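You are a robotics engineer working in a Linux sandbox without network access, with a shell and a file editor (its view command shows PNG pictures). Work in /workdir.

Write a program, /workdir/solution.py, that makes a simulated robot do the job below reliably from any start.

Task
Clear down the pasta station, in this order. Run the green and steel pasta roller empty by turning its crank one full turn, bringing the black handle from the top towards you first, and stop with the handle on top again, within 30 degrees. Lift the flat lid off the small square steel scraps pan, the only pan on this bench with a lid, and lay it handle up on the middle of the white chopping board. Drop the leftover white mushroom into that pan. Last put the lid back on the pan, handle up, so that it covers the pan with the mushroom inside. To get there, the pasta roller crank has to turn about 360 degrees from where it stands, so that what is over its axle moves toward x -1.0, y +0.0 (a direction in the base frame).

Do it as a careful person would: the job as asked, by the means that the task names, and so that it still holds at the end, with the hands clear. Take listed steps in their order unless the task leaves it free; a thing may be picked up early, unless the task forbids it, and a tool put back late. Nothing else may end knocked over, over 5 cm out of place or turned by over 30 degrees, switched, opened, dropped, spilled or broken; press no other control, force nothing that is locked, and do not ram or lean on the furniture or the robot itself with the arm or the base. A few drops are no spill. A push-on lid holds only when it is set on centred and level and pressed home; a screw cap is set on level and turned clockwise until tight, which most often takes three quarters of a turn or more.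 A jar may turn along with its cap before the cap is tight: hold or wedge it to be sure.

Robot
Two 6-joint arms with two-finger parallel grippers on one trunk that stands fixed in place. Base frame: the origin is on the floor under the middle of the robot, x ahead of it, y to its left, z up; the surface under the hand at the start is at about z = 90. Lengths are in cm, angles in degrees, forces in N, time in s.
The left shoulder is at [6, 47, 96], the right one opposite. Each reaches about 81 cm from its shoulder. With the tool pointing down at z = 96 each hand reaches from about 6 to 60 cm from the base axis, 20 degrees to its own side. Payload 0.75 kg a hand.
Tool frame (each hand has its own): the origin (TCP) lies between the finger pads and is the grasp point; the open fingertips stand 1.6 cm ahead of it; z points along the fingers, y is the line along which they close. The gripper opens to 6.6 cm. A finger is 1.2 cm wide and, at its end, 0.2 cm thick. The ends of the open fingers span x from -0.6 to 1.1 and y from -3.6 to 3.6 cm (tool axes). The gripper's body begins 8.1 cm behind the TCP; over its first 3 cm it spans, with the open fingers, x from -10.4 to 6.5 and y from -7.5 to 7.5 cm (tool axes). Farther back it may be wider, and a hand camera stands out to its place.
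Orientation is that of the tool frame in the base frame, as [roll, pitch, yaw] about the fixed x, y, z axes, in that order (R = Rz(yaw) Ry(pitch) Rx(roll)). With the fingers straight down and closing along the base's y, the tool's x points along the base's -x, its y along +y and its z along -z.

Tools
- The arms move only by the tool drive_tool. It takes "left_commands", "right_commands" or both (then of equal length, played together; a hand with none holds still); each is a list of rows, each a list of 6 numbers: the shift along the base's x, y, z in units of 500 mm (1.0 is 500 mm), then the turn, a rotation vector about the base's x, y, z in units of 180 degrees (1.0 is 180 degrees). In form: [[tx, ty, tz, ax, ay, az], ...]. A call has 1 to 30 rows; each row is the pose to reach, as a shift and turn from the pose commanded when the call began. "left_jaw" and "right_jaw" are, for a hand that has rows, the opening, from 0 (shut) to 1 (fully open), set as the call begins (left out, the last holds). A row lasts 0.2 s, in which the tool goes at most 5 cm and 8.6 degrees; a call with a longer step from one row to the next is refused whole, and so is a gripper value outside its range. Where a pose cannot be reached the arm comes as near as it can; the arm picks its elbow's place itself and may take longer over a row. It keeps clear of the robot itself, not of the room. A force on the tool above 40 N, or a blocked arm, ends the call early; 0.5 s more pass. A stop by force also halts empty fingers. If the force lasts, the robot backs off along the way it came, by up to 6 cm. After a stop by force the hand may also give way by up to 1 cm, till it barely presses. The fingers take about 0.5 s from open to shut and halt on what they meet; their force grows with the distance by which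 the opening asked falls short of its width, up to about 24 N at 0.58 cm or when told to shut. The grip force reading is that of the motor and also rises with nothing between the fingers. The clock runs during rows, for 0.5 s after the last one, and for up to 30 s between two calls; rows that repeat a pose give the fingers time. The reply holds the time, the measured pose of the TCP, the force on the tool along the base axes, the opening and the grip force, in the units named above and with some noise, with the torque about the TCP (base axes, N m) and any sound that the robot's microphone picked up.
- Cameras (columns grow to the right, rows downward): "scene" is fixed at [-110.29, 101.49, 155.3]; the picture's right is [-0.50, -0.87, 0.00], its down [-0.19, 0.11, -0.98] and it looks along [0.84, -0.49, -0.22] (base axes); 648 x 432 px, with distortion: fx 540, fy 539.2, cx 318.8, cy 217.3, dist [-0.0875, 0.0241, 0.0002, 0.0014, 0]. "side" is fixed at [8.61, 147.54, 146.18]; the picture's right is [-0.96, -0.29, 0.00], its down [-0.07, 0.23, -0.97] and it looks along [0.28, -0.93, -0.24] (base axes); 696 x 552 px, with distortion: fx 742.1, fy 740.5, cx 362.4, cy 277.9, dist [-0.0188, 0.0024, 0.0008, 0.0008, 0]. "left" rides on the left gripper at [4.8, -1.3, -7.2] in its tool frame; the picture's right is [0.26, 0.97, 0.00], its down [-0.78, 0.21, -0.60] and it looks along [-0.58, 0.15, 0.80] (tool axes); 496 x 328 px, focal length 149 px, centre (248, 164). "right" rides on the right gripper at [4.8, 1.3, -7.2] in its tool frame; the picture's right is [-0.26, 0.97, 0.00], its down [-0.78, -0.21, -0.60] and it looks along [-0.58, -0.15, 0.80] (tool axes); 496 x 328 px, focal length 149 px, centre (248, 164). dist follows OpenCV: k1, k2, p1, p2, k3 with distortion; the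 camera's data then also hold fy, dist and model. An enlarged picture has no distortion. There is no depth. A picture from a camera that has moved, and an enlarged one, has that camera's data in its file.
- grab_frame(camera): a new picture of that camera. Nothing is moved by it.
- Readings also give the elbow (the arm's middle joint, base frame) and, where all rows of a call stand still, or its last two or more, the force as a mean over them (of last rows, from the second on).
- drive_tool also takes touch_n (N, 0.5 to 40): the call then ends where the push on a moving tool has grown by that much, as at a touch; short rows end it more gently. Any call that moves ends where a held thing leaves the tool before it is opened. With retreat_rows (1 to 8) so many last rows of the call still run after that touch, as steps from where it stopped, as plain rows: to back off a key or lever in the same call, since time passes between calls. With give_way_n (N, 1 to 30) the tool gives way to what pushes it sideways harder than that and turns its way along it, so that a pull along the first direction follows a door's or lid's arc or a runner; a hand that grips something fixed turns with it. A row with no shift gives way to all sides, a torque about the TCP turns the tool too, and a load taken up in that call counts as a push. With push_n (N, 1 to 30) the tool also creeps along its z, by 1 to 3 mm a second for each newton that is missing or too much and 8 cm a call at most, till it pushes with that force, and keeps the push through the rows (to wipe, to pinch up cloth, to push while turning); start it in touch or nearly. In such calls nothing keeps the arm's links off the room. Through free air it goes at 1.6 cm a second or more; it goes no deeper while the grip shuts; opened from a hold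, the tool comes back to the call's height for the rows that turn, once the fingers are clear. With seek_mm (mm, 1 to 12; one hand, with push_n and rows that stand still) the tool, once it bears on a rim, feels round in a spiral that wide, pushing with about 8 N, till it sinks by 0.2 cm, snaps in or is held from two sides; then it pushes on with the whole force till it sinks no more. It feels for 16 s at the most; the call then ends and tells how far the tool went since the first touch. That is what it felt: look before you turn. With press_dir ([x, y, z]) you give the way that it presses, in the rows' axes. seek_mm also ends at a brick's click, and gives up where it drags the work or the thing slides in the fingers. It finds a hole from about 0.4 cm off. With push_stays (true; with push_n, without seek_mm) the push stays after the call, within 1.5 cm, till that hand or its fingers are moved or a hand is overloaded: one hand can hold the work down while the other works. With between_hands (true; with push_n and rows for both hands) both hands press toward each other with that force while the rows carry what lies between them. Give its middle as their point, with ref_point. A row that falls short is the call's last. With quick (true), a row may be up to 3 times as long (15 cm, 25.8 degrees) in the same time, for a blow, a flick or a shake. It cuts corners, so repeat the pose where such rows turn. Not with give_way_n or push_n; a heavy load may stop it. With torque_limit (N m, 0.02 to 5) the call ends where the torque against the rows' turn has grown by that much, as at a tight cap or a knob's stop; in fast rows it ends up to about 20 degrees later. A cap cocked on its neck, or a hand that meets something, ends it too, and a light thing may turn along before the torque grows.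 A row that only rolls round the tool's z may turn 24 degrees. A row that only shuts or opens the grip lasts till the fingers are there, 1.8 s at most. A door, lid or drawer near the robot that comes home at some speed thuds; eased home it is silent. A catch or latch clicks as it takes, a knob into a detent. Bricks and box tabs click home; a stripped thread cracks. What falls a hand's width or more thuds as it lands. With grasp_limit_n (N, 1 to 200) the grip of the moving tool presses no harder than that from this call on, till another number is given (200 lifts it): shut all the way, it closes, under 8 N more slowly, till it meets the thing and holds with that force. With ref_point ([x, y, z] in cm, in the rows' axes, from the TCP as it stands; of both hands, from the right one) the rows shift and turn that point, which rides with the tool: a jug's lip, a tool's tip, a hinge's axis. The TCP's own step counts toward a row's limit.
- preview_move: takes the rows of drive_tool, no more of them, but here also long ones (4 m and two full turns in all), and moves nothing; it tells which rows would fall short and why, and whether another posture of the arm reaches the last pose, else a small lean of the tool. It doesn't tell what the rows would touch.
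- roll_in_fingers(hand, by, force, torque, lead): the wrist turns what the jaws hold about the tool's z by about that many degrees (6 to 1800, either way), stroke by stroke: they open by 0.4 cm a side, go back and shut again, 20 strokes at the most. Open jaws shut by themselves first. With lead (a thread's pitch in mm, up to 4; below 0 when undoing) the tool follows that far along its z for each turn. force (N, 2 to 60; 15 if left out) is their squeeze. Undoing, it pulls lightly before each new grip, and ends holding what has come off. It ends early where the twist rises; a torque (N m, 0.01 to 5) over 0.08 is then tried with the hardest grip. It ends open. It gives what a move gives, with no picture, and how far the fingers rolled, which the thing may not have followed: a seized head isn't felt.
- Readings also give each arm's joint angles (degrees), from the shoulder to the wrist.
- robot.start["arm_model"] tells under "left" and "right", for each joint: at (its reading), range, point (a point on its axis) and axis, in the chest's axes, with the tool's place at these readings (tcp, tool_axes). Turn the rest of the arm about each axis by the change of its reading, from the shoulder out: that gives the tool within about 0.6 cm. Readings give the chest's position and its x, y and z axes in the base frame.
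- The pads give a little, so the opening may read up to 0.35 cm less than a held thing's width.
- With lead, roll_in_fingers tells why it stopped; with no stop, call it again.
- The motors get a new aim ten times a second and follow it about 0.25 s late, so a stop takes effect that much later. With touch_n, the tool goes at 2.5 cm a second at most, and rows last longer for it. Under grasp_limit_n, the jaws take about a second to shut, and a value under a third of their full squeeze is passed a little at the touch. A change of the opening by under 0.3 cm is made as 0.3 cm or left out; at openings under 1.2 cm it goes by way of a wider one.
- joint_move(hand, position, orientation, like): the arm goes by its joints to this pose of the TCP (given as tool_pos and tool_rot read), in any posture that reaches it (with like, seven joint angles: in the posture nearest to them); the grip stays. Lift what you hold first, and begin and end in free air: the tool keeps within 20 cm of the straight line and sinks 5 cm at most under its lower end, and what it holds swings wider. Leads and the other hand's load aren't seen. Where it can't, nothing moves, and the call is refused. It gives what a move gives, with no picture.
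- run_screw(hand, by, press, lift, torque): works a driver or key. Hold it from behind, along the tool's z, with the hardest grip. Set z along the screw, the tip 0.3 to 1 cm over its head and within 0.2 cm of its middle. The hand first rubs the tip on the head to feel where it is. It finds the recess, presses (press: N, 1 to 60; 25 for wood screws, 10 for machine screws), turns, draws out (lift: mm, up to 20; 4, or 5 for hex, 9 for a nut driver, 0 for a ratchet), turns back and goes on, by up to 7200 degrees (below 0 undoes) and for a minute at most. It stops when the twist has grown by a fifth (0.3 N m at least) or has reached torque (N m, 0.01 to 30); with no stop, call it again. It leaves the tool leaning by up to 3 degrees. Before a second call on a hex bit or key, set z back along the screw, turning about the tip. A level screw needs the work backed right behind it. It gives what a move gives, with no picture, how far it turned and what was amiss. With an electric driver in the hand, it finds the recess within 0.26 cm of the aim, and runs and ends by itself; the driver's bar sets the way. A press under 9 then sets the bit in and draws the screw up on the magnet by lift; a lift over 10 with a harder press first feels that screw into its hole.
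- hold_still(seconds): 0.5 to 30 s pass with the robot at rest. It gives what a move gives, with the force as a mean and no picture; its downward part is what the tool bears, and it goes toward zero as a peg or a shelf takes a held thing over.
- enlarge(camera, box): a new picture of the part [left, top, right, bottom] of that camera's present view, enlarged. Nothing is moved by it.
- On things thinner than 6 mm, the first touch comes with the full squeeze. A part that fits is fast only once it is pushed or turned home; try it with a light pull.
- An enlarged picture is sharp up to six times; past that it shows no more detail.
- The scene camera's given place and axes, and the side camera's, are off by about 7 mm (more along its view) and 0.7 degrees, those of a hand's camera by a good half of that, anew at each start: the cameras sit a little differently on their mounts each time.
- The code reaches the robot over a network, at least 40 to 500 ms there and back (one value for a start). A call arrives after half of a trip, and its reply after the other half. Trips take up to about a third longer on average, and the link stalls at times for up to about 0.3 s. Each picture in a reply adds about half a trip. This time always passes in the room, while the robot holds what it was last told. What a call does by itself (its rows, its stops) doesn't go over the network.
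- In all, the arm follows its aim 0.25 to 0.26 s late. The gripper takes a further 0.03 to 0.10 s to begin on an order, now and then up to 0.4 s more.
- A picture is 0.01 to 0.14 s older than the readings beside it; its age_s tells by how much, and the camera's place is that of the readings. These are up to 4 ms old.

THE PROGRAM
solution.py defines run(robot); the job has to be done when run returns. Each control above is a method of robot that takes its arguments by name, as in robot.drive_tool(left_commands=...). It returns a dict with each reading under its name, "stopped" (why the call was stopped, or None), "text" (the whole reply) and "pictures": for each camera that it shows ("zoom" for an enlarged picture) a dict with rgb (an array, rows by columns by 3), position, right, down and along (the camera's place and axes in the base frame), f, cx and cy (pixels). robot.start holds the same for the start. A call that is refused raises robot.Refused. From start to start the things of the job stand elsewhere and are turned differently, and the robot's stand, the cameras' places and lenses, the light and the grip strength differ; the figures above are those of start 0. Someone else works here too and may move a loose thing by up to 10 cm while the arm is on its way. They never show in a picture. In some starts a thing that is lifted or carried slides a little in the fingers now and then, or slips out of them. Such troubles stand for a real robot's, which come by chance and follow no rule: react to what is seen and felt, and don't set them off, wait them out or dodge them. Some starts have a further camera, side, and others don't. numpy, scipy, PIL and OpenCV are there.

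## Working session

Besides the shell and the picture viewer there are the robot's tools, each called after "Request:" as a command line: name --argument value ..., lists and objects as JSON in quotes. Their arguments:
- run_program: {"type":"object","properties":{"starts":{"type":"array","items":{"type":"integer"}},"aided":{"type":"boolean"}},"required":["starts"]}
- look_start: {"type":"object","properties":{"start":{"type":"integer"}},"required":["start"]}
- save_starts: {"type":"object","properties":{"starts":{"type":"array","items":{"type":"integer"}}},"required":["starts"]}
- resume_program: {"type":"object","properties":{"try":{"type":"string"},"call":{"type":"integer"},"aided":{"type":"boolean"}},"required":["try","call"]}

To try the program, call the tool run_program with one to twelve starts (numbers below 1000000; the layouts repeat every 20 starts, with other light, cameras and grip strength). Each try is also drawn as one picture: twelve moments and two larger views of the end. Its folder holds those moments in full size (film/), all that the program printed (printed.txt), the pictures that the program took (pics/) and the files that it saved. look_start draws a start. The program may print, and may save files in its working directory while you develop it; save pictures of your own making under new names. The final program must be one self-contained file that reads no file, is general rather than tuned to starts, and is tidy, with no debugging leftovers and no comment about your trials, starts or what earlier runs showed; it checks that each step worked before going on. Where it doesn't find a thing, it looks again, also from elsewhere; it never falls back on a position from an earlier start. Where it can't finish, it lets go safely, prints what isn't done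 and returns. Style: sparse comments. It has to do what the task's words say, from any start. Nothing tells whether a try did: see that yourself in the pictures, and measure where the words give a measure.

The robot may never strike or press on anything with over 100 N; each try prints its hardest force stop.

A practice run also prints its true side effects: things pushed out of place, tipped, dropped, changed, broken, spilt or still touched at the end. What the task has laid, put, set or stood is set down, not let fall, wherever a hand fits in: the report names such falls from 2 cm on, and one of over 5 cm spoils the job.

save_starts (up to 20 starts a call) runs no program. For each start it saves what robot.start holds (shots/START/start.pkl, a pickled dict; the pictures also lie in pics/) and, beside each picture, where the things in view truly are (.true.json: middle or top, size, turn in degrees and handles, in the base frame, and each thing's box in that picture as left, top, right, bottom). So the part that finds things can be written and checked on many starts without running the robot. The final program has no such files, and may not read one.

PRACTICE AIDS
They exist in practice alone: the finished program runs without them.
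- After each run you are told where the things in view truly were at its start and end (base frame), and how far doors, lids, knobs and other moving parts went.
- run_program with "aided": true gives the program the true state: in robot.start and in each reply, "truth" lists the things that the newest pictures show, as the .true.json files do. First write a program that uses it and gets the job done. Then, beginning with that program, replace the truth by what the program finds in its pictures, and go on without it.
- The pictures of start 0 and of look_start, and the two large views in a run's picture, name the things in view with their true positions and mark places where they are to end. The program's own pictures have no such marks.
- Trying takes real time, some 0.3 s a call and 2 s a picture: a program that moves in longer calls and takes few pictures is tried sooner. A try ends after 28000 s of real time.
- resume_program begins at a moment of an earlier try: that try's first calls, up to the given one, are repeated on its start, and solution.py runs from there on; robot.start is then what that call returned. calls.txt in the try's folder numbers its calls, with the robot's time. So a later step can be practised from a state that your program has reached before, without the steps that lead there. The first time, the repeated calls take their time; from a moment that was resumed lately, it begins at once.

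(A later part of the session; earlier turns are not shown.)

```bash
cd /workdir && wc -l src/*.py && cat src/a_base.py src/b_view.py
```

```text
   85 src/a_base.py
  214 src/b_view.py
  205 src/c_things.py
  199 src/d_arm.py
  358 src/e_job.py
   39 src/t_crank.py
   31 src/t_fric.py
   76 src/t_log.py
   18 src/t_sag.py
   11 src/t_tcp.py
   12 src/t_truth.py
 1248 total
import cv2
import numpy as np
from scipy.spatial.transform import Rotation

# A pose is [x, y, z, yaw, roll, pitch]; a tool pose with no turn has the fingers straight down.
BENCH = 90.0
BOARD_TOP = BENCH + 1.2
PAN_TOP = BENCH + 6.5
LID_THICKNESS, LID_BAR = 0.3, 2.35
CRANK_RADIUS, CRANK_HEIGHT = 9.4, 11.5
CAP_MIDDLE = 1.25
FINGERTIP, FULL_OPENING = 1.6, 6.6
UP = np.array([0.0, 0.0, 1.0])
DOWN = np.diag([-1.0, 1.0, -1.0])
HAND_CAMERA = {"left": np.array([4.8, -1.3, -7.2]), "right": np.array([4.8, 1.3, -7.2])}
BINS = 12


class Stuck(Exception):
    """The job cannot go on."""


def unit(v):
    return v / (np.linalg.norm(v, axis=-1, keepdims=True) + 1e-9)


def grid(*ranges):
    return np.stack(np.meshgrid(*ranges, indexing="ij"), -1).reshape(-1, len(ranges)).astype(float)


def attitude(poses):
    angles = np.asarray(poses, float)[..., 3:]
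    turns = Rotation.from_euler("zxy", angles.reshape(-1, 3), degrees=True)
    return turns.as_matrix().reshape(angles.shape + (3,))


def pose_of(position, axes):
    angles = Rotation.from_matrix(axes.reshape(-1, 3, 3)).as_euler("zxy", degrees=True)
    return np.concatenate([position, angles.reshape(position.shape)], -1)


def carried(poses, points):
    """Points given in the frame of each pose, in the base frame."""
    return points @ np.swapaxes(attitude(poses), -1, -2) + poses[..., None, :3]


def compose(frame, local):
    axes, local = attitude(frame), np.asarray(local, float)
    return pose_of(frame[..., :3] + (axes @ local[..., :3, None])[..., 0], axes @ attitude(local))


def relative(frame, pose):
    axes = attitude(frame).T
    return pose_of(axes @ (pose[:3] - frame[:3]), axes @ attitude(pose))


def raised(poses, height):
    return poses + np.array([0, 0, height, 0, 0, 0])


def at_height(pose, height):
    return raised(pose, height - pose[2])


def backed(poses, distance):
    return compose(poses, [0, 0, distance, 0, 0, 0])


def apart(a, b):
    return np.linalg.norm(a[..., :2] - b[..., :2], axis=-1)


def path(poses, step=3.0, turn=6.0):
    """The way on from the first pose through the others, in small steps."""
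    parts = []
    for a, b in zip(poses, poses[1:]):
        count = int(max(np.linalg.norm(b[:3] - a[:3]) / step, np.abs(b[3:] - a[3:]).sum() / turn)) + 1
        parts.append(np.linspace(a, b, count + 1)[1:])
    return np.vstack(parts)


def wrapped(angle, period):
    return (angle + period / 2) % period - period / 2


def finger_mask(rays, origin, width):
    """Which rays (tool axes) from the hand's camera meet a finger."""
    hit = np.zeros(rays.shape[:-1], bool)
    for reach in np.arange(1.0, 12.0, 0.25):
        x, y, z = np.moveaxis(origin + reach * rays, -1, 0)
        half = np.interp(z, [-4.7, 1.9], [2.8, 0.75])
        inner, outer = np.interp(z, [-4.7, 1.9], [0.3, -0.25]), np.interp(z, [-4.7, 1.9], [2.7, 0.45])
        side = np.abs(y) - width / 2
        hit |= (z < 1.9) & (np.abs(x) < half) & (side > inner) & (side < outer)
    return hit


class View:
    """A picture with its camera; `axes` holds right, down and along as columns."""

    def __init__(self, picture):
        self.rgb = picture["rgb"]
        self.f, self.centre = picture["f"], np.array([picture["cx"], picture["cy"]]) - 0.5
        self.position = np.array(picture["position"], float)
        self.axes = np.column_stack([picture[k] for k in ("right", "down", "along")])
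        self.size = np.array(self.rgb.shape[1::-1])
        if "dist" in picture:
            lens = np.array([[self.f, 0, self.centre[0]], [0, self.f, self.centre[1]], [0, 0, 1]])
            self.rgb = cv2.undistort(self.rgb, lens, np.array(picture["dist"], float))
        self.clear = np.ones(self.rgb.shape[:2], np.float32)
        self.cache = {}

    def hide_fingers(self, origin, tool_axes, width):
        pixels = np.stack(np.meshgrid(*(np.arange(1.5, n, 4) for n in self.size)), -1)
        hit = finger_mask(self.rays(pixels) @ tool_axes, origin, width)
        self.clear = cv2.resize(1 - hit.astype(np.float32), tuple(self.size))

    def rays(self, pixels):
        xy = (np.asarray(pixels, float) - self.centre) / self.f
        return unit(np.concatenate([xy, np.ones_like(xy[..., :1])], -1) @ self.axes.T)

    def project(self, points):
        local = (points - self.position) @ self.axes
        pixels = self.centre + self.f * local[..., :2] / np.maximum(local[..., 2:], 1e-3)
        return np.clip(pixels, -9999, 9999)

    def eye(self, pose):
        return attitude(pose).T @ (self.position - pose[:3])

    def slack(self, point, cm):
        return int(np.clip(cm * self.f / np.linalg.norm(point[:3] - self.position), 3, 14))

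    def edges(self, channel, slack):
        """How much each pixel looks like an edge in each direction, to within `slack` pixels."""
        if (channel, slack) not in self.cache:
            if slack:
                disc = cv2.getStructuringElement(cv2.MORPH_ELLIPSE, (2 * slack + 1,) * 2)
                maps = [cv2.GaussianBlur(cv2.dilate(m, disc), (0, 0), 0.5 + slack / 2)
                        for m in np.split(self.edges(channel, 0), BINS)]
                maps = [m * self.clear + 0.3 * (1 - self.clear) for m in maps]
            else:
                maps = edge_maps(channel(self.rgb.astype(np.float32)))
                maps = [m * self.clear + 0.15 * (1 - self.clear) for m in maps]
            self.cache[channel, slack] = np.vstack(maps)
        return self.cache[channel, slack]

    def frames(self, pixels):
        return ((pixels > 2) & (pixels < self.size - 3)).all(-1)

    def sees(self, pixels):
        u, v = np.moveaxis(np.clip(pixels, 0, self.size - 1).astype(int), -1, 0)
        return self.frames(pixels) & (self.clear[v, u] > 0.5)

    def lines(self):
        """The straight edges: their planes' normals, their middles' rays and their angles' spreads."""
        gray = (255 * (self.rgb.mean(2) / 255) ** 0.7).astype(np.uint8)
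        gray = cv2.resize(gray, None, fx=2, fy=2, interpolation=cv2.INTER_CUBIC)
        found = cv2.createLineSegmentDetector(scale=0.6, quant=1.0).detect(gray)[0]
        ends = np.zeros((0, 2, 2)) if found is None else found.reshape(-1, 2, 2) / 2 - 0.25
        length = np.linalg.norm(ends[:, 0] - ends[:, 1], axis=1)
        u, v = np.clip(ends.mean(1), 0, self.size - 1).astype(int).T
        keep = (length > 12) & (self.clear[v, u] > 0.5)
        a, b = self.rays(ends[keep, 0]), self.rays(ends[keep, 1])
        return unit(np.cross(a, b)), unit(a + b), 0.004 + 0.45 / length[keep]


def misfit(lines, directions):
    normal, middle, _ = lines
    return normal @ directions / np.sqrt(1.02 - (middle @ directions) ** 2)


def line_support(lines, directions, slack):
    spread = lines[2]
    off = np.abs(misfit(lines, directions)).min(-1) / np.hypot(spread, slack)
    return (np.exp(-0.5 * off ** 2) / spread).sum(-1)


def room_axes(view):
    """The room's axes; a turn within the fixed camera's own error counts as none."""
    yaws = np.arange(-45, 45, 0.1)
    frames = attitude(grid(0, 0, 0, yaws, 0, 0))
    best = np.argmax(line_support(view.lines(), frames, 0.008))
    return frames[best] if abs(yaws[best]) > 2 else np.eye(3)


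def true_up(view, room):
    """The turn that brings the picture's straight edges in line with the room."""
    lines = view.lines()
    steps = np.radians(np.arange(-9, 9.1, 1.5))
    tries = grid(steps, steps, steps)
    support = line_support(lines, Rotation.from_rotvec(tries).as_matrix() @ room, 0.015)
    guess = tries[np.argmax(support * (1 - 4 * (tries ** 2).sum(1)))]
    normal, middle, spread = lines
    for slack in np.geomspace(0.015, 0.002, 10):
        directions = Rotation.from_rotvec(guess).as_matrix() @ room
        offs = misfit(lines, directions)
        nearest = np.abs(offs).argmin(1)
        off, along = offs[np.arange(len(offs)), nearest], directions.T[nearest]
        slope = np.cross(along, normal) / np.sqrt(1.02 - (middle * along).sum(1) ** 2)[:, None]
        weight = np.exp(-0.25 * off ** 2 / (spread ** 2 + slack ** 2)) / spread ** 2
        firmness = slope.T @ (weight[:, None] * slope) + np.eye(3) / 0.05 ** 2
        guess = guess - np.linalg.solve(firmness, slope.T @ (weight * off) + guess / 0.05 ** 2)
    return Rotation.from_rotvec(-guess).as_matrix(), np.degrees(np.linalg.eigvalsh(firmness)[0] ** -0.5)


def brightness(rgb):
    return 16 * np.sqrt(rgb.mean(2) + 10)


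def greenness(rgb):
    red, green, blue = np.moveaxis(cv2.GaussianBlur(rgb, (0, 0), 0.8), -1, 0)
    return 100 * np.clip(((green + blue) / 2 - red) / (green + 20), 0.12, 0.35) * (green > 0.9 * blue)


def edge_maps(image):
    x, y = np.meshgrid(np.arange(-9, 10), np.arange(-9, 10))
    steps = []
    for angle in np.arange(BINS) * np.pi / BINS:
        along, across = x * np.cos(angle) + y * np.sin(angle), y * np.cos(angle) - x * np.sin(angle)
        kernel = across * np.exp(-0.5 * (along / 3.5) ** 2 - 0.5 * (across / 1.1) ** 2)
        steps.append(np.abs(cv2.filter2D(image, -1, kernel / np.abs(kernel).sum(), borderType=cv2.BORDER_REPLICATE)))
    strongest = np.max(steps, 0)
    usual = cv2.GaussianBlur(strongest, (0, 0), 5) + 0.5 * np.percentile(strongest, 30) + 0.05
    return [np.tanh(np.maximum(step / usual - 0.6, 0)) for step in steps]


class Shape:
    """Edges (ends, radius, channel, weight) and the solid blocks (low and high corners) that hide them."""

    def __init__(self, edges, blocks=()):
        self.edges, self.blocks = edges, blocks

    def outline(self, spacing, eye=None):
        """Points, tangents, channels and weights of the edges; with an eye, only those that show from it."""
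        parts = []
        for a, b, radius, channel, weight in self.edges:
            a, b = np.array(a, float), np.array(b, float)
            length = np.linalg.norm(b - a)
            count = max(1, round(length * weight / spacing))
            points = a + (b - a) * (np.arange(count)[:, None] + 0.5) / count
            tangent = np.tile((b - a) / length, (count, 1))
            sides = [0]
            if radius and eye is not None:
                sides = [s * radius * unit(np.cross(tangent, points - eye)) for s in (1, -1)]
            parts += [(points + side, tangent, np.full(count, channel)) for side in sides]
        points, tangents, channels = (np.concatenate(column) for column in zip(*parts))
        keep = np.ones(len(points), bool)
        start = np.where(channels == greenness, -np.inf, 0)  # green shows no edge in front of green
        for low, high in self.blocks if eye is not None else ():
            crossing = (np.array([low, high])[:, None] - points) / (eye - points + 1e-9)
            keep &= np.maximum(crossing.min(0).max(1), start) > crossing.max(0).min(1)
        return points[keep], tangents[keep], channels[keep]


def evidence(view, outline, poses, slack):
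    """The edge strength at each outline point for each pose [x, y, z, yaw, roll, pitch]."""
    points, tangents, channels = outline
    axes = (view.axes.T @ attitude(poses)).astype(np.float32)
    shift = ((poses[:, :3] - view.position) @ view.axes).astype(np.float32)
    x, y, z = (axes @ points.T.astype(np.float32) + shift[:, :, None]).transpose(1, 0, 2)
    dx, dy, dz = (axes @ tangents.T.astype(np.float32)).transpose(1, 0, 2)
    z = np.maximum(z, 0.1)
    u, v = x / z * view.f + view.centre[0], y / z * view.f + view.centre[1]
    layer = np.rint(np.arctan2(dy * z - y * dz, dx * z - x * dz) * (BINS / np.pi)) % BINS
    inside = (u > 1) & (u < view.size[0] - 2) & (v > 1) & (v < view.size[1] - 2)
    u, v = u.astype(np.float32), (v + layer * view.size[1]).astype(np.float32)
    strength = np.zeros(u.shape, np.float32)
    for channel in set(channels):
        part = channels == channel
        strength[:, part] = cv2.remap(view.edges(channel, slack), u[:, part].copy(), v[:, part].copy(),
                                      cv2.INTER_LINEAR)
    return np.where(inside, strength, 0.3 if slack else 0.15)


def refine(view, shape, pose, spread, anchor, stiffness, slacks, tries=300):
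    """Climbs to the best fit near `pose`; `stiffness` says how far each part may stray from `anchor`."""
    dice = np.random.default_rng(0)
    pose, cover = np.array(pose, float), np.diag(np.square(spread))
    for slack in slacks:
        outline = shape.outline(0.9 if slack else 0.45, view.eye(pose))
        for _ in range(4 if slack else 9):
            poses = dice.multivariate_normal(pose, cover, tries)
            merit = evidence(view, outline, poses, slack).mean(1)
            merit -= 0.01 * np.square((poses - anchor) / stiffness).sum(1)
            best = poses[np.argsort(merit)[-tries // 8:]]
            cover = 0.3 * cover + 0.7 * (best - pose).T @ (best - pose) / len(best)
            pose = best.mean(0)
    return pose


def quality(view, shape, pose):
    """How well the edges that show lie on edges of the picture; less where few of them show."""
    outline = shape.outline(0.45, view.eye(pose))
    seen = view.sees(view.project(carried(pose, outline[0])))
    if not seen.any():
        return 0.0
    return evidence(view, outline, pose[None], 0)[0, seen].mean() * min(1, 0.3 + 1.5 * seen.mean())
```

```bash
cd /workdir && cat src/c_things.py
```

```text
def edges(corners, radius=0.0, channel=brightness, weight=1):
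    return [(a, b, radius, channel, weight) for a, b in zip(corners, corners[1:])]


def rectangle(half_x, half_y, z, x=0.0, y=0.0):
    return [(x + i * half_x, y + j * half_y, z) for i, j in ((1, 1), (-1, 1), (-1, -1), (1, -1), (1, 1))]


def rounded(half_x, half_y, radius):
    quarter = [(half_x, half_y - radius), (half_x - 0.3 * radius, half_y - 0.3 * radius), (half_x - radius, half_y)]
    half = quarter + [(-x, y) for x, y in quarter[::-1]]
    return [(x, y, 0) for x, y in half + [(-x, -y) for x, y in half] + half[:1]]


def finger_edges(side):
    return (edges([(-1.42, side * 4.8, 1.5), (-0.78, side * 3.49, -1.6)], weight=3)
            + edges([(1.55, side * 3.58, 2.5), (0.17, side * 3.21, -1.6)], weight=3)
            + edges([(-0.78, side * 3.49, -1.6), (-0.78, side * 3.21, -1.6), (0.17, side * 3.21, -1.6)], weight=8))


def cheek_edges(y):
    top, foot = rectangle(4.27, 0.53, 4.93, -1.47, y), rectangle(4.27, 0.53, -9.7, -1.47, y)
    return edges(top, 0.59, greenness) + [(a, b, 0.59, greenness, 1) for a, b in zip(top[1:], foot[1:])]


def crank_edges():
    end = [(1.02 * np.sin(a), -8.5, CRANK_RADIUS + 1.02 * np.cos(a)) for a in np.linspace(0, 2 * np.pi, 9)]
    arm = [((x, y, 1), (x, y, 8.3), 0, brightness, 1) for x in (-0.62, 0.62) for y in (-1.85, -1.39)]
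    return arm + edges(end, weight=3) + edges([(0, -1.9, CRANK_RADIUS), (0, -8.5, CRANK_RADIUS)], 1.02, weight=3)


# Frames: the crank's pivot, the middle of the lid's and the board's top, the middle of the pan's rim.
FINGERS = Shape(finger_edges(1) + finger_edges(-1))
CRANK = Shape(crank_edges(), [((-0.59, -1.82, 0), (0.59, -1.42, 10)), ((-0.7, -8.45, 8.7), (0.7, -1.9, 10.1))])
CHEEKS = Shape(cheek_edges(1.3) + cheek_edges(20.7),
               [((-6.14, y - 0.93, -10.3), (3.2, y + 0.93, 5.33)) for y in (1.3, 20.7)])
ROLLER = Shape(CHEEKS.edges + CRANK.edges, CHEEKS.blocks + CRANK.blocks)
BOW = [(-2.48, 0, 0), (-2.48, 0, 1.65), (-1.78, 0, LID_BAR), (1.78, 0, LID_BAR), (2.48, 0, 1.65), (2.48, 0, 0)]
LID = Shape(edges(rectangle(8.7, 8.0, 0)) + edges(BOW, 0.37, weight=2))
BOW_FOOT = np.array([(2.58, -0.36, 0), (2.82, -0.16, 0), (2.82, 0.16, 0), (2.58, 0.36, 0)])
HELD_LID = Shape(LID.edges + edges(BOW_FOOT, weight=7) + edges(-BOW_FOOT, weight=7))
LID_PLATE = grid([-8.7, -4, 0, 4, 8.7], [-8, -4, 0, 4, 8], -LID_THICKNESS)
PAN = Shape(edges(rounded(7.58, 6.9, 1)) + edges(rounded(8.63, 7.95, 2)) + edges(rectangle(6.53, 5.66, -6)),
            [((-8.6, -7.9, -6.5), (-7.7, 7.9, -0.1)), ((7.7, -7.9, -6.5), (8.6, 7.9, -0.1)),
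             ((-8.6, -7.9, -6.5), (8.6, -7.0, -0.1)), ((-8.6, 7.0, -6.5), (8.6, 7.9, -0.1))])
BOARD = Shape(edges(rectangle(13, 18, 0), weight=0.7) + edges(rectangle(13, 18, -1.2), weight=0.4),
              [((-12.9, -17.9, -1.15), (12.9, 17.9, -0.05))])
# Each shape, the heights and turns in which it may rest, and the least quality of a true fit.
THINGS = {
    "roller": (ROLLER, [BENCH + CRANK_HEIGHT], np.arange(-40, 41, 8), 0.5),
    "lid": (LID, np.array([PAN_TOP, BOARD_TOP, BENCH]) + LID_THICKNESS, np.arange(-90, 90, 9), 0.47),
    "pan": (PAN, [PAN_TOP], np.arange(-90, 90, 9), 0.52),
    "board": (BOARD, [BOARD_TOP], np.arange(-90, 90, 6), 0.62),
}


def tilted(pose):
    return np.hypot(*pose[4:]) > 3


def around(pose, reach, step, turns):
    steps = np.arange(-reach, reach + step / 2, step)
    return pose + grid(steps, steps, 0, turns, 0, 0)


def well_seen(view, poses):
    points = poses[:, :3]
    faces = (unit(view.position - points) * attitude(poses)[..., 2]).sum(1) > 0.3
    return poses[view.frames(view.project(points)) & faces]


def bench_places(step, *rest):
    return grid(np.arange(18, 86, step), np.arange(-60, 80, step), *rest)


def leaning_lids(near):
    """Poses of a lid that has fallen and lies with one side up on something."""
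    tilt, way = grid([7, 16, 25], np.radians(range(0, 360, 45))).T
    middles = pose_of(np.tile(near[:3], (len(tilt), 1)), Rotation.from_rotvec(
        tilt[:, None] * np.c_[np.cos(way), np.sin(way), 0 * way], degrees=True).as_matrix())
    middles[:, 2] = BOARD_TOP - 0.3 + 9 * np.sin(np.radians(tilt))
    return np.vstack([around(middle, 12, 1.5, np.arange(-90, 90, 10)) for middle in middles])


def fits(view, shape, poses, cm, count):
    """The best fits that start from the poses, which lie about `cm` apart."""
    if not len(poses):
        return []
    slack, outline, found = view.slack(poses.mean(0), 0.6 * cm), shape.outline(2.0), []
    merit = np.concatenate([evidence(view, outline, part, slack).mean(1)
                            for part in np.array_split(poses, len(poses) // 8000 + 1)])
    while len(found) < count and merit.max() > 0:
        best = poses[merit.argmax()]
        merit[(np.abs(poses - best) < [2 * cm, 2 * cm, 2, 12, 12, 12]).all(1)] = 0
        give = np.array([3, 3, 1.5, 15, 8, 8] if tilted(best) else [3, 3, 0.3, 15, 0.4, 0.4])
        spread = np.minimum(0.7 * give, [0.6 * cm, 0.6 * cm, 0.6, 3, 3, 3])
        found.append(refine(view, shape, best, spread, best, give, (slack, slack // 2, 0)))
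    return found


def spot(arm, name, at):
    """The pose of a thing in the picture of the arm's camera, or None; `at` holds what was seen before."""
    view = arm.look()
    if name == "mushroom":
        return spot_mushroom(arm, view, at)
    (shape, heights, turns, least), known = THINGS[name], at.get(name)

    def merit(picture, pose):
        stays = known is not None and apart(pose, known) < 2.5 and abs(wrapped(pose[3] - known[3], 180)) < 10
        sunk = max(BENCH - 0.5 - carried(pose, LID_PLATE)[:, 2].min(), 0)
        edge_on = unit(picture.eye(pose))[2] < 0.25
        return quality(picture, shape, pose) + 0.07 * stays - tilted(pose) * (0.04 + 0.1 * sunk + edge_on)

    places = well_seen(view, bench_places(1.3, heights[:1] if known is None else heights, 0, 0, 0))
    if known is not None:
        places = places[apart(places, known) < 25]
    guesses = fits(view, shape, (places[:, None] + grid(0, 0, 0, turns, 0, 0)).reshape(-1, 6), 1.3, 8)
    if known is not None:
        guesses += fits(view, shape, around(known, 2.1, 0.7, np.arange(-8, 9, 4)), 0.7, 3)
        if name == "lid" and max(merit(view, pose) for pose in guesses) < least + 0.12:
            guesses += fits(view, shape, well_seen(view, leaning_lids(known)), 1.5, 6)
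    for rough in sorted(guesses, key=lambda pose: -merit(view, pose))[:3]:
        if merit(view, rough) < least - 0.12:
            break
        zoom = arm.closer(view, carried(rough, shape.outline(2.0)[0]))
        doubt = np.linalg.norm(rough[:3] - view.position) / 15
        if not tilted(rough):
            rough = np.r_[rough[:2], min(heights, key=lambda z: abs(z - rough[2])), rough[3], 0, 0]
        closer = fits(zoom, shape, around(rough, doubt, 0.6, np.linspace(-3, 3, 7) * doubt), 0.6, 4)
        pose = max(closer, key=lambda pose: merit(zoom, pose))
        if merit(zoom, pose) > least:
            if known is not None:
                pose[3] = known[3] + wrapped(pose[3] - known[3], 180)
            return pose if tilted(pose) else pose * [1, 1, 1, 1, 0, 0]
    return None


def crank_angle(arm, roller, near):
    """How far the crank has turned, given that it is not far from `near`; None if its handle doesn't show."""
    view, give = arm.look(), np.array([0.6, 0.6, 0.3, 1.5, 0.4, 0.4])
    pivot = refine(view, CHEEKS, roller, give, roller, give, (4, 2, 0))
    angles = near + np.arange(-60, 61, 1.5)
    poses = compose(pivot if quality(view, CHEEKS, pivot) > 0.4 else roller, grid(0, 0, 0, 0, 0, -angles))
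    best = np.argmax([evidence(view, CRANK.outline(0.45, view.eye(pose)), pose[None], 3).mean() for pose in poses])
    pose = refine(view, CRANK, poses[best], give, poses[best], give, (3, 1, 0))
    return angles[best] if quality(view, CRANK, pose) > 0.4 else None


def held_lid(arm, hold):
    """The hold on the lid as it now hangs in the fingers."""
    view, meant = arm.look(), compose(arm.pose, relative(hold, np.zeros(6)))
    spread, give = [0.5, 0.5, 0.4, 1.5, 3, 3], [0.7, 0.7, 0.7, 3, 7, 7]
    pose = refine(view, HELD_LID, meant, spread, meant, give, (8, 4, 2, 0), 600)
    return relative(pose, arm.pose) if quality(view, HELD_LID, pose) > 0.3 else hold


def warmth(view):
    """How much yellower than the steel each pixel is; glare counts as steel."""
    red, green, blue = np.moveaxis(cv2.GaussianBlur(view.rgb.astype(np.float32), (0, 0), view.f / 250), -1, 0)
    warm, glare = np.log((red + green + 20) / (2 * blue + 20)), blue > max(0.94 * blue.max(), 205)
    return np.where(glare, 0, warm - np.median(warm[~glare & (view.clear > 0.5)])).astype(np.float32)


def round_cap(view, image, poses, radii):
    """The picture's values on rings round a mushroom's cap at each pose; beyond its border they count as cream."""
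    middles = poses[:, :3] + CAP_MIDDLE * UP
    ray = unit(middles - view.position)
    across = unit(np.cross(ray, UP))[:, None]
    along = np.cross(across, ray[:, None]) * np.sqrt(0.5 + 0.5 * ray[:, None, 2:] ** 2)
    radius, angle = grid(radii, np.arange(16) * np.pi / 8).T[:, :, None]
    pixels = view.project(middles[:, None] + radius * (np.cos(angle) * across + np.sin(angle) * along))
    return cv2.remap(image, pixels.astype(np.float32), None, cv2.INTER_LINEAR, borderValue=0.12)


def mushroom_likeness(view, poses, known):
    """High for a cream patch of the right size that stands alone, the more so where it is expected."""
    image = warmth(view)
    inner, outer = round_cap(view, image, poses, [0.6, 1.5]), round_cap(view, image, poses, [2.9, 3.5])
    low, high = np.percentile(inner, [15, 85], axis=1)
    likeness = low - np.maximum(np.percentile(outer, 70, axis=1), -0.02) - 2 * np.maximum(high - 0.26, 0)
    return likeness if known is None else likeness + 0.012 * (apart(poses, known) < 5)


def spot_mushroom(arm, view, at):
    places = bench_places(0.6, BENCH, 0, 0, 0)
    if "board" in at:
        on_board = (np.abs((places - at["board"])[:, :3] @ attitude(at["board"])) < [13, 18, 5]).all(1)
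        places[on_board, 2] = BOARD_TOP
    places = well_seen(view, places)
    places = places[view.sees(view.project(places[:, :3]))]
    if not len(places):
        return None
    likeness = mushroom_likeness(view, places, at.get("mushroom"))
    for _ in range(3):
        if likeness.max() < 0.045:
            break
        rough = places[likeness.argmax()]
        likeness[apart(places, rough) < 4] = 0
        zoom = arm.closer(view, rough[:3] + grid([-5, 5], [-5, 5], CAP_MIDDLE))
        image, poses = np.clip(warmth(zoom), 0, 0.12), around(rough, 1.6, 0.1, 0)
        step = round_cap(zoom, image, poses, [1.2, 1.7, 2.0]) - round_cap(zoom, image, poses, [2.3, 2.6, 2.9])
        pose = poses[step.mean(1).argmax()]
        if mushroom_likeness(zoom, pose[None], at.get("mushroom"))[0] > 0.06:
            return pose
    return None
```

```bash
cd /workdir && cat src/d_arm.py
```

```text
def gripper_hull(width):
    """Points on the gripper's skin, in the frame of a tool pose."""
    points = [grid([-3.3, 3.3], np.linspace(-7.5, 7.5, 5), [-8.1, -10.5]), grid(6.5, [-3, 0, 3], [-7.2, -9.5]),
              grid([-5.5, -10.8], [-2.5, 2.5], [-10.5, -15]), grid([-3, 3], [-3, 3], [-15, -20])]
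    for z, half, thick in ((1.6, 0.6, 0.2), (-0.5, 1.3, 1.0), (-2.6, 2.0, 1.7), (-4.7, 2.7, 2.5)):
        points.append(grid([-half, half], [-width / 2 - thick, width / 2 + thick], z))
    return np.vstack(points) @ DOWN


def clearance(poses, hull, boxes):
    """The least gap between the hull at each pose and the boxes (pose, low corner, high corner)."""
    points, gaps = carried(poses, hull), []
    for pose, low, high in boxes:
        local = (points - pose[:3]) @ attitude(pose)
        beyond = np.maximum(low - local, local - high)
        gaps.append((np.linalg.norm(np.maximum(beyond, 0), axis=-1) + np.minimum(beyond.max(-1), 0)).min(-1))
    return np.min(gaps, 0)


class Arm:
    """One arm with its camera. Its joints' zero errors are learnt from the room's edges in the pictures."""

    LINK, HAND = 30.3, 20.0
    ALONG = np.array([[0.0, 0.0, 1.0], [0.0, 1.0, 0.0], [-1.0, 0.0, 0.0]])

    def __init__(self, robot, side, room):
        self.robot, self.side, self.room = robot, side, room
        self.shoulder = np.array([6.0, 47.0 if side == "left" else -47.0, 96.0])
        self.zeros, self.doubt = np.zeros(6), np.diag([1.2, 0.5, 0.6, 3.0, 3.0, 3.0]) ** 2
        self.mount, self.open_frames = DOWN @ HAND_CAMERA[side], []
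        self.trim, self.least_width = np.zeros(6), np.inf
        self.reading = robot.start
        self.sent = self.aim = self.measured()

    def measured(self):
        turn = Rotation.from_euler("xyz", self.reading[self.side + "_tool_rot"], degrees=True)
        return pose_of(np.array(self.reading[self.side + "_tool_pos"], float), turn.as_matrix() @ DOWN)

    @property
    def pose(self):
        return self.skewed(self.measured(), self.zeros)

    @property
    def width(self):
        return self.reading[self.side + "_width"]

    @property
    def holding(self):
        return self.width > self.least_width

    def joints(self, poses):
        """The angles of waist, shoulder, elbow, forearm, wrist and hand that reach the poses."""
        axes = attitude(poses).reshape(-1, 3, 3)
        wrist = poses[..., :3].reshape(-1, 3) + self.HAND * axes[..., 2] - self.shoulder
        stretch = np.linalg.norm(wrist, axis=1)
        waist, rise = np.arctan2(wrist[:, 1], wrist[:, 0]), np.arcsin(wrist[:, 2] / stretch)
        bend = np.arccos(np.minimum(stretch / (2 * self.LINK), 1))
        forearm = Rotation.from_euler("ZY", np.c_[waist, bend - rise])
        hand = (forearm.inv() * Rotation.from_matrix(axes @ self.ALONG)).as_euler("XYX")
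        return np.degrees(np.c_[waist, rise + bend, -2 * bend, hand]).reshape(poses.shape)

    def reached(self, angles):
        q = np.radians(angles).reshape(-1, 6)
        upper = Rotation.from_euler("ZY", q[:, :2] * [1, -1])
        forearm = upper * Rotation.from_euler("Y", -q[:, 2:3])
        axes = (forearm * Rotation.from_euler("XYX", q[:, 3:])).as_matrix() @ self.ALONG.T
        wrist = self.shoulder + self.LINK * (upper.apply([1, 0, 0]) + forearm.apply([1, 0, 0]))
        return pose_of(wrist - self.HAND * axes[..., 2], axes).reshape(angles.shape)

    def skewed(self, poses, zeros):
        """The poses with the joints off by `zeros`; the readings are right for a hand that points down."""
        usual = np.array([46, 0.6 * self.shoulder[1], 100, -0.5 * self.shoulder[1], 0, 0])
        shift = (self.reached(self.joints(usual) + zeros) - usual) * [1, 1, 1, 0, 0, 0]
        return self.reached(self.joints(poses) + zeros) - shift

    def leeway(self, poses):
        """Roughly how many cm each pose lies within the range where the arm works well."""
        stretch = np.linalg.norm(backed(poses, self.HAND)[..., :3] - self.shoulder, axis=-1)
        forearm, wrist, hand = np.abs(np.moveaxis(self.joints(poses), -1, 0)[3:])
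        return np.min([58 - stretch, stretch - 22, (124 - wrist) / 2, (wrist - 12) / 2, (140 - forearm) / 4,
                       (165 - hand) / 4, (165 - np.abs(poses[..., 3])) / 4], 0)

    def commands(self, poses):
        """What to command so that the soft, sticking joints do pass through the poses."""
        at = self.joints(self.measured() + self.trim)
        lead, aims = self.joints(self.sent) - at, []
        for goal in self.joints(self.skewed(poses, -self.zeros) + self.trim):
            lever = self.LINK * np.cos(np.radians([goal[1], goal[1] + goal[2]])).sum()
            rising = [0.2, 0.057 * lever - 0.44, 0.8, 0.2, 0.2, 0.2]
            falling = [-0.2, 0.021 * lever - 1.08, -0.1, -0.2, -0.2, -0.2]
            lead = np.clip(lead + np.where(np.abs(goal - at) > 0.1, 40 * (goal - at), 0), falling, rising)
            at = np.where(np.abs(goal - at) > 0.1, goal, at)
            aims.append(goal + lead)
        return path(np.vstack([self.sent, self.reached(np.array(aims))]), 4.5, 8.0)

    def send(self, poses, **options):
        turns = Rotation.from_matrix(attitude(poses) @ attitude(self.sent).T).as_rotvec()
        rows = np.hstack([(poses[:, :3] - self.sent[:3]) / 50, turns / np.pi])
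        self.reading = self.robot.drive_tool(**{self.side + "_commands": rows.tolist()}, **options)
        self.sent, why = poses[-1], self.reading["stopped"] or ""
        short = bool(why) or "out of reach" in self.reading["text"]
        if short:
            self.sent, self.aim, self.trim = self.measured(), self.pose, np.zeros(6)
        if "left the tool" in why:
            self.least_width = np.inf
        return not short

    def follow(self, *goals, step=3.0):
        """Drives through the goals; False if the robot stopped short."""
        poses = self.commands(path(np.vstack([self.aim, *goals]), step))
        self.aim = np.vstack(goals)[-1]
        return all(self.send(part) for part in np.array_split(np.vstack([poses, poses[-1]]), len(poses) // 25 + 1))

    def settle(self, goal, step=1.0):
        """Moves to the goal and trims away what the joints still miss."""
        free = self.follow(goal, step=step)
        for _ in range(3):
            miss = goal[:3] - self.pose[:3]
            if not free or np.linalg.norm(miss) < 0.25:
                break
            self.trim[:3] = np.clip(self.trim[:3] + 0.7 * miss, -1.3, 1.3)
            free = self.follow(goal)
        return free

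    def jaws(self, width, force=200):
        self.least_width = np.inf
        self.send(np.array([self.sent] * 3), grasp_limit_n=force, **{self.side + "_jaw": width / FULL_OPENING})

    def grip(self, least, most, force=200):
        """Shuts the jaws; True if they now hold something of a width within these bounds."""
        self.jaws(0, force)
        if self.width < most:
            self.least_width = least
        return self.holding

    def route(self, goal, boxes, rises):
        """The lowest way to the goal that keeps clear of the boxes: straight if it can, else joint by joint."""
        ends, hull = np.array([self.aim, goal]), gripper_hull(FULL_OPENING)
        lift = np.c_[UP + 0.6 * unit(self.shoulder - ends[:, :3]), np.zeros((2, 3))]
        corners = [np.vstack([ends[0], ends + rise * lift, ends[1]]) for rise in rises]
        routes = [path(poses) for poses in corners] + [self.reached(path(self.joints(poses))) for poses in corners]
        gap, leeway = min(3, clearance(ends, hull, boxes).min()), min(2, self.leeway(ends).min())
        return max(routes, key=lambda way: min(clearance(way, hull, boxes).min() - gap,
                                               self.leeway(way).min() - leeway, -0.1))

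    def travel(self, goal, boxes):
        if np.allclose(goal, self.aim):
            return
        self.trim = np.zeros(6)
        for lowest in range(3):
            if self.follow(self.route(goal, boxes, (0, 5, 10, 16, 24)[lowest:])):
                miss = self.pose - goal
                if np.abs(miss / [0.8, 0.8, 0.8, 2, 2, 2]).max() > 1:  # a stop shifts the robot's commanded pose
                    self.sent = self.sent + miss
                    self.follow(goal)
                return
        raise Stuck(f"the {self.side} arm is blocked")

    def look(self):
        """A picture from the hand's camera, with the camera's true place and axes."""
        picture = self.robot.grab_frame(camera=self.side)["pictures"][self.side]
        fix, spread = true_up(self.placed(picture), self.room)
        surprise = Rotation.from_matrix(fix).as_rotvec(degrees=True)
        nudged = attitude(self.reached(self.joints(self.measured()) + np.eye(6))) @ attitude(self.measured()).T
        axes = Rotation.from_matrix(nudged).as_rotvec(degrees=True).T
        cover = axes @ self.doubt @ axes.T + np.eye(3) * (0.3 + spread) ** 2
        if surprise @ np.linalg.solve(cover, surprise) < 20:
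            gain = self.doubt @ axes.T @ np.linalg.inv(cover)
            self.zeros = self.zeros + gain @ surprise
            self.doubt = self.doubt - gain @ axes @ self.doubt + np.eye(6) * 0.05 ** 2
        if self.width > FULL_OPENING - 0.15 and len(self.open_frames) < 10:
            self.open_frames.append(np.sqrt(picture["rgb"].astype(np.float32)))
            self.find_mount(View({**picture, "rgb": np.mean(self.open_frames, 0) ** 2}))
        return self.placed(picture)

    def find_mount(self, view):
        """Places the camera on the hand by the fingertips, which alone stay sharp in the mean of its pictures."""
        view.axes, view.position = attitude(self.measured()).T @ view.axes, DOWN @ HAND_CAMERA[self.side]
        spread = np.array([0.3, 0.3, 0.4, 0.2, 0.2, 0.2])
        fingers = refine(view, FINGERS, np.zeros(6), spread, np.zeros(6), spread, (3, 1, 0))
        self.mount = view.position - fingers[:3]

    def closer(self, view, points):
        """The part of the view round the points, enlarged."""
        pixels = np.clip(view.project(points), 0, view.size)
        low, high = pixels.min(0), pixels.max(0)
        half = np.clip(((0.55 * (high - low) + 8) / view.size).max(), 0.1, 0.5) * view.size
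        middle = np.clip((low + high) / 2, half, view.size - half)
        box = np.r_[middle - half, middle + half].tolist()
        return self.placed(self.robot.enlarge(camera=self.side, box=box)["pictures"]["zoom"])

    def placed(self, picture):
        view, read, true = View(picture), self.measured(), self.pose
        view.hide_fingers(DOWN @ self.mount, attitude(read) @ DOWN, self.width)
        view.axes = attitude(true) @ attitude(read).T @ view.axes
        view.position = carried(true, self.mount)[0]
        return view
```

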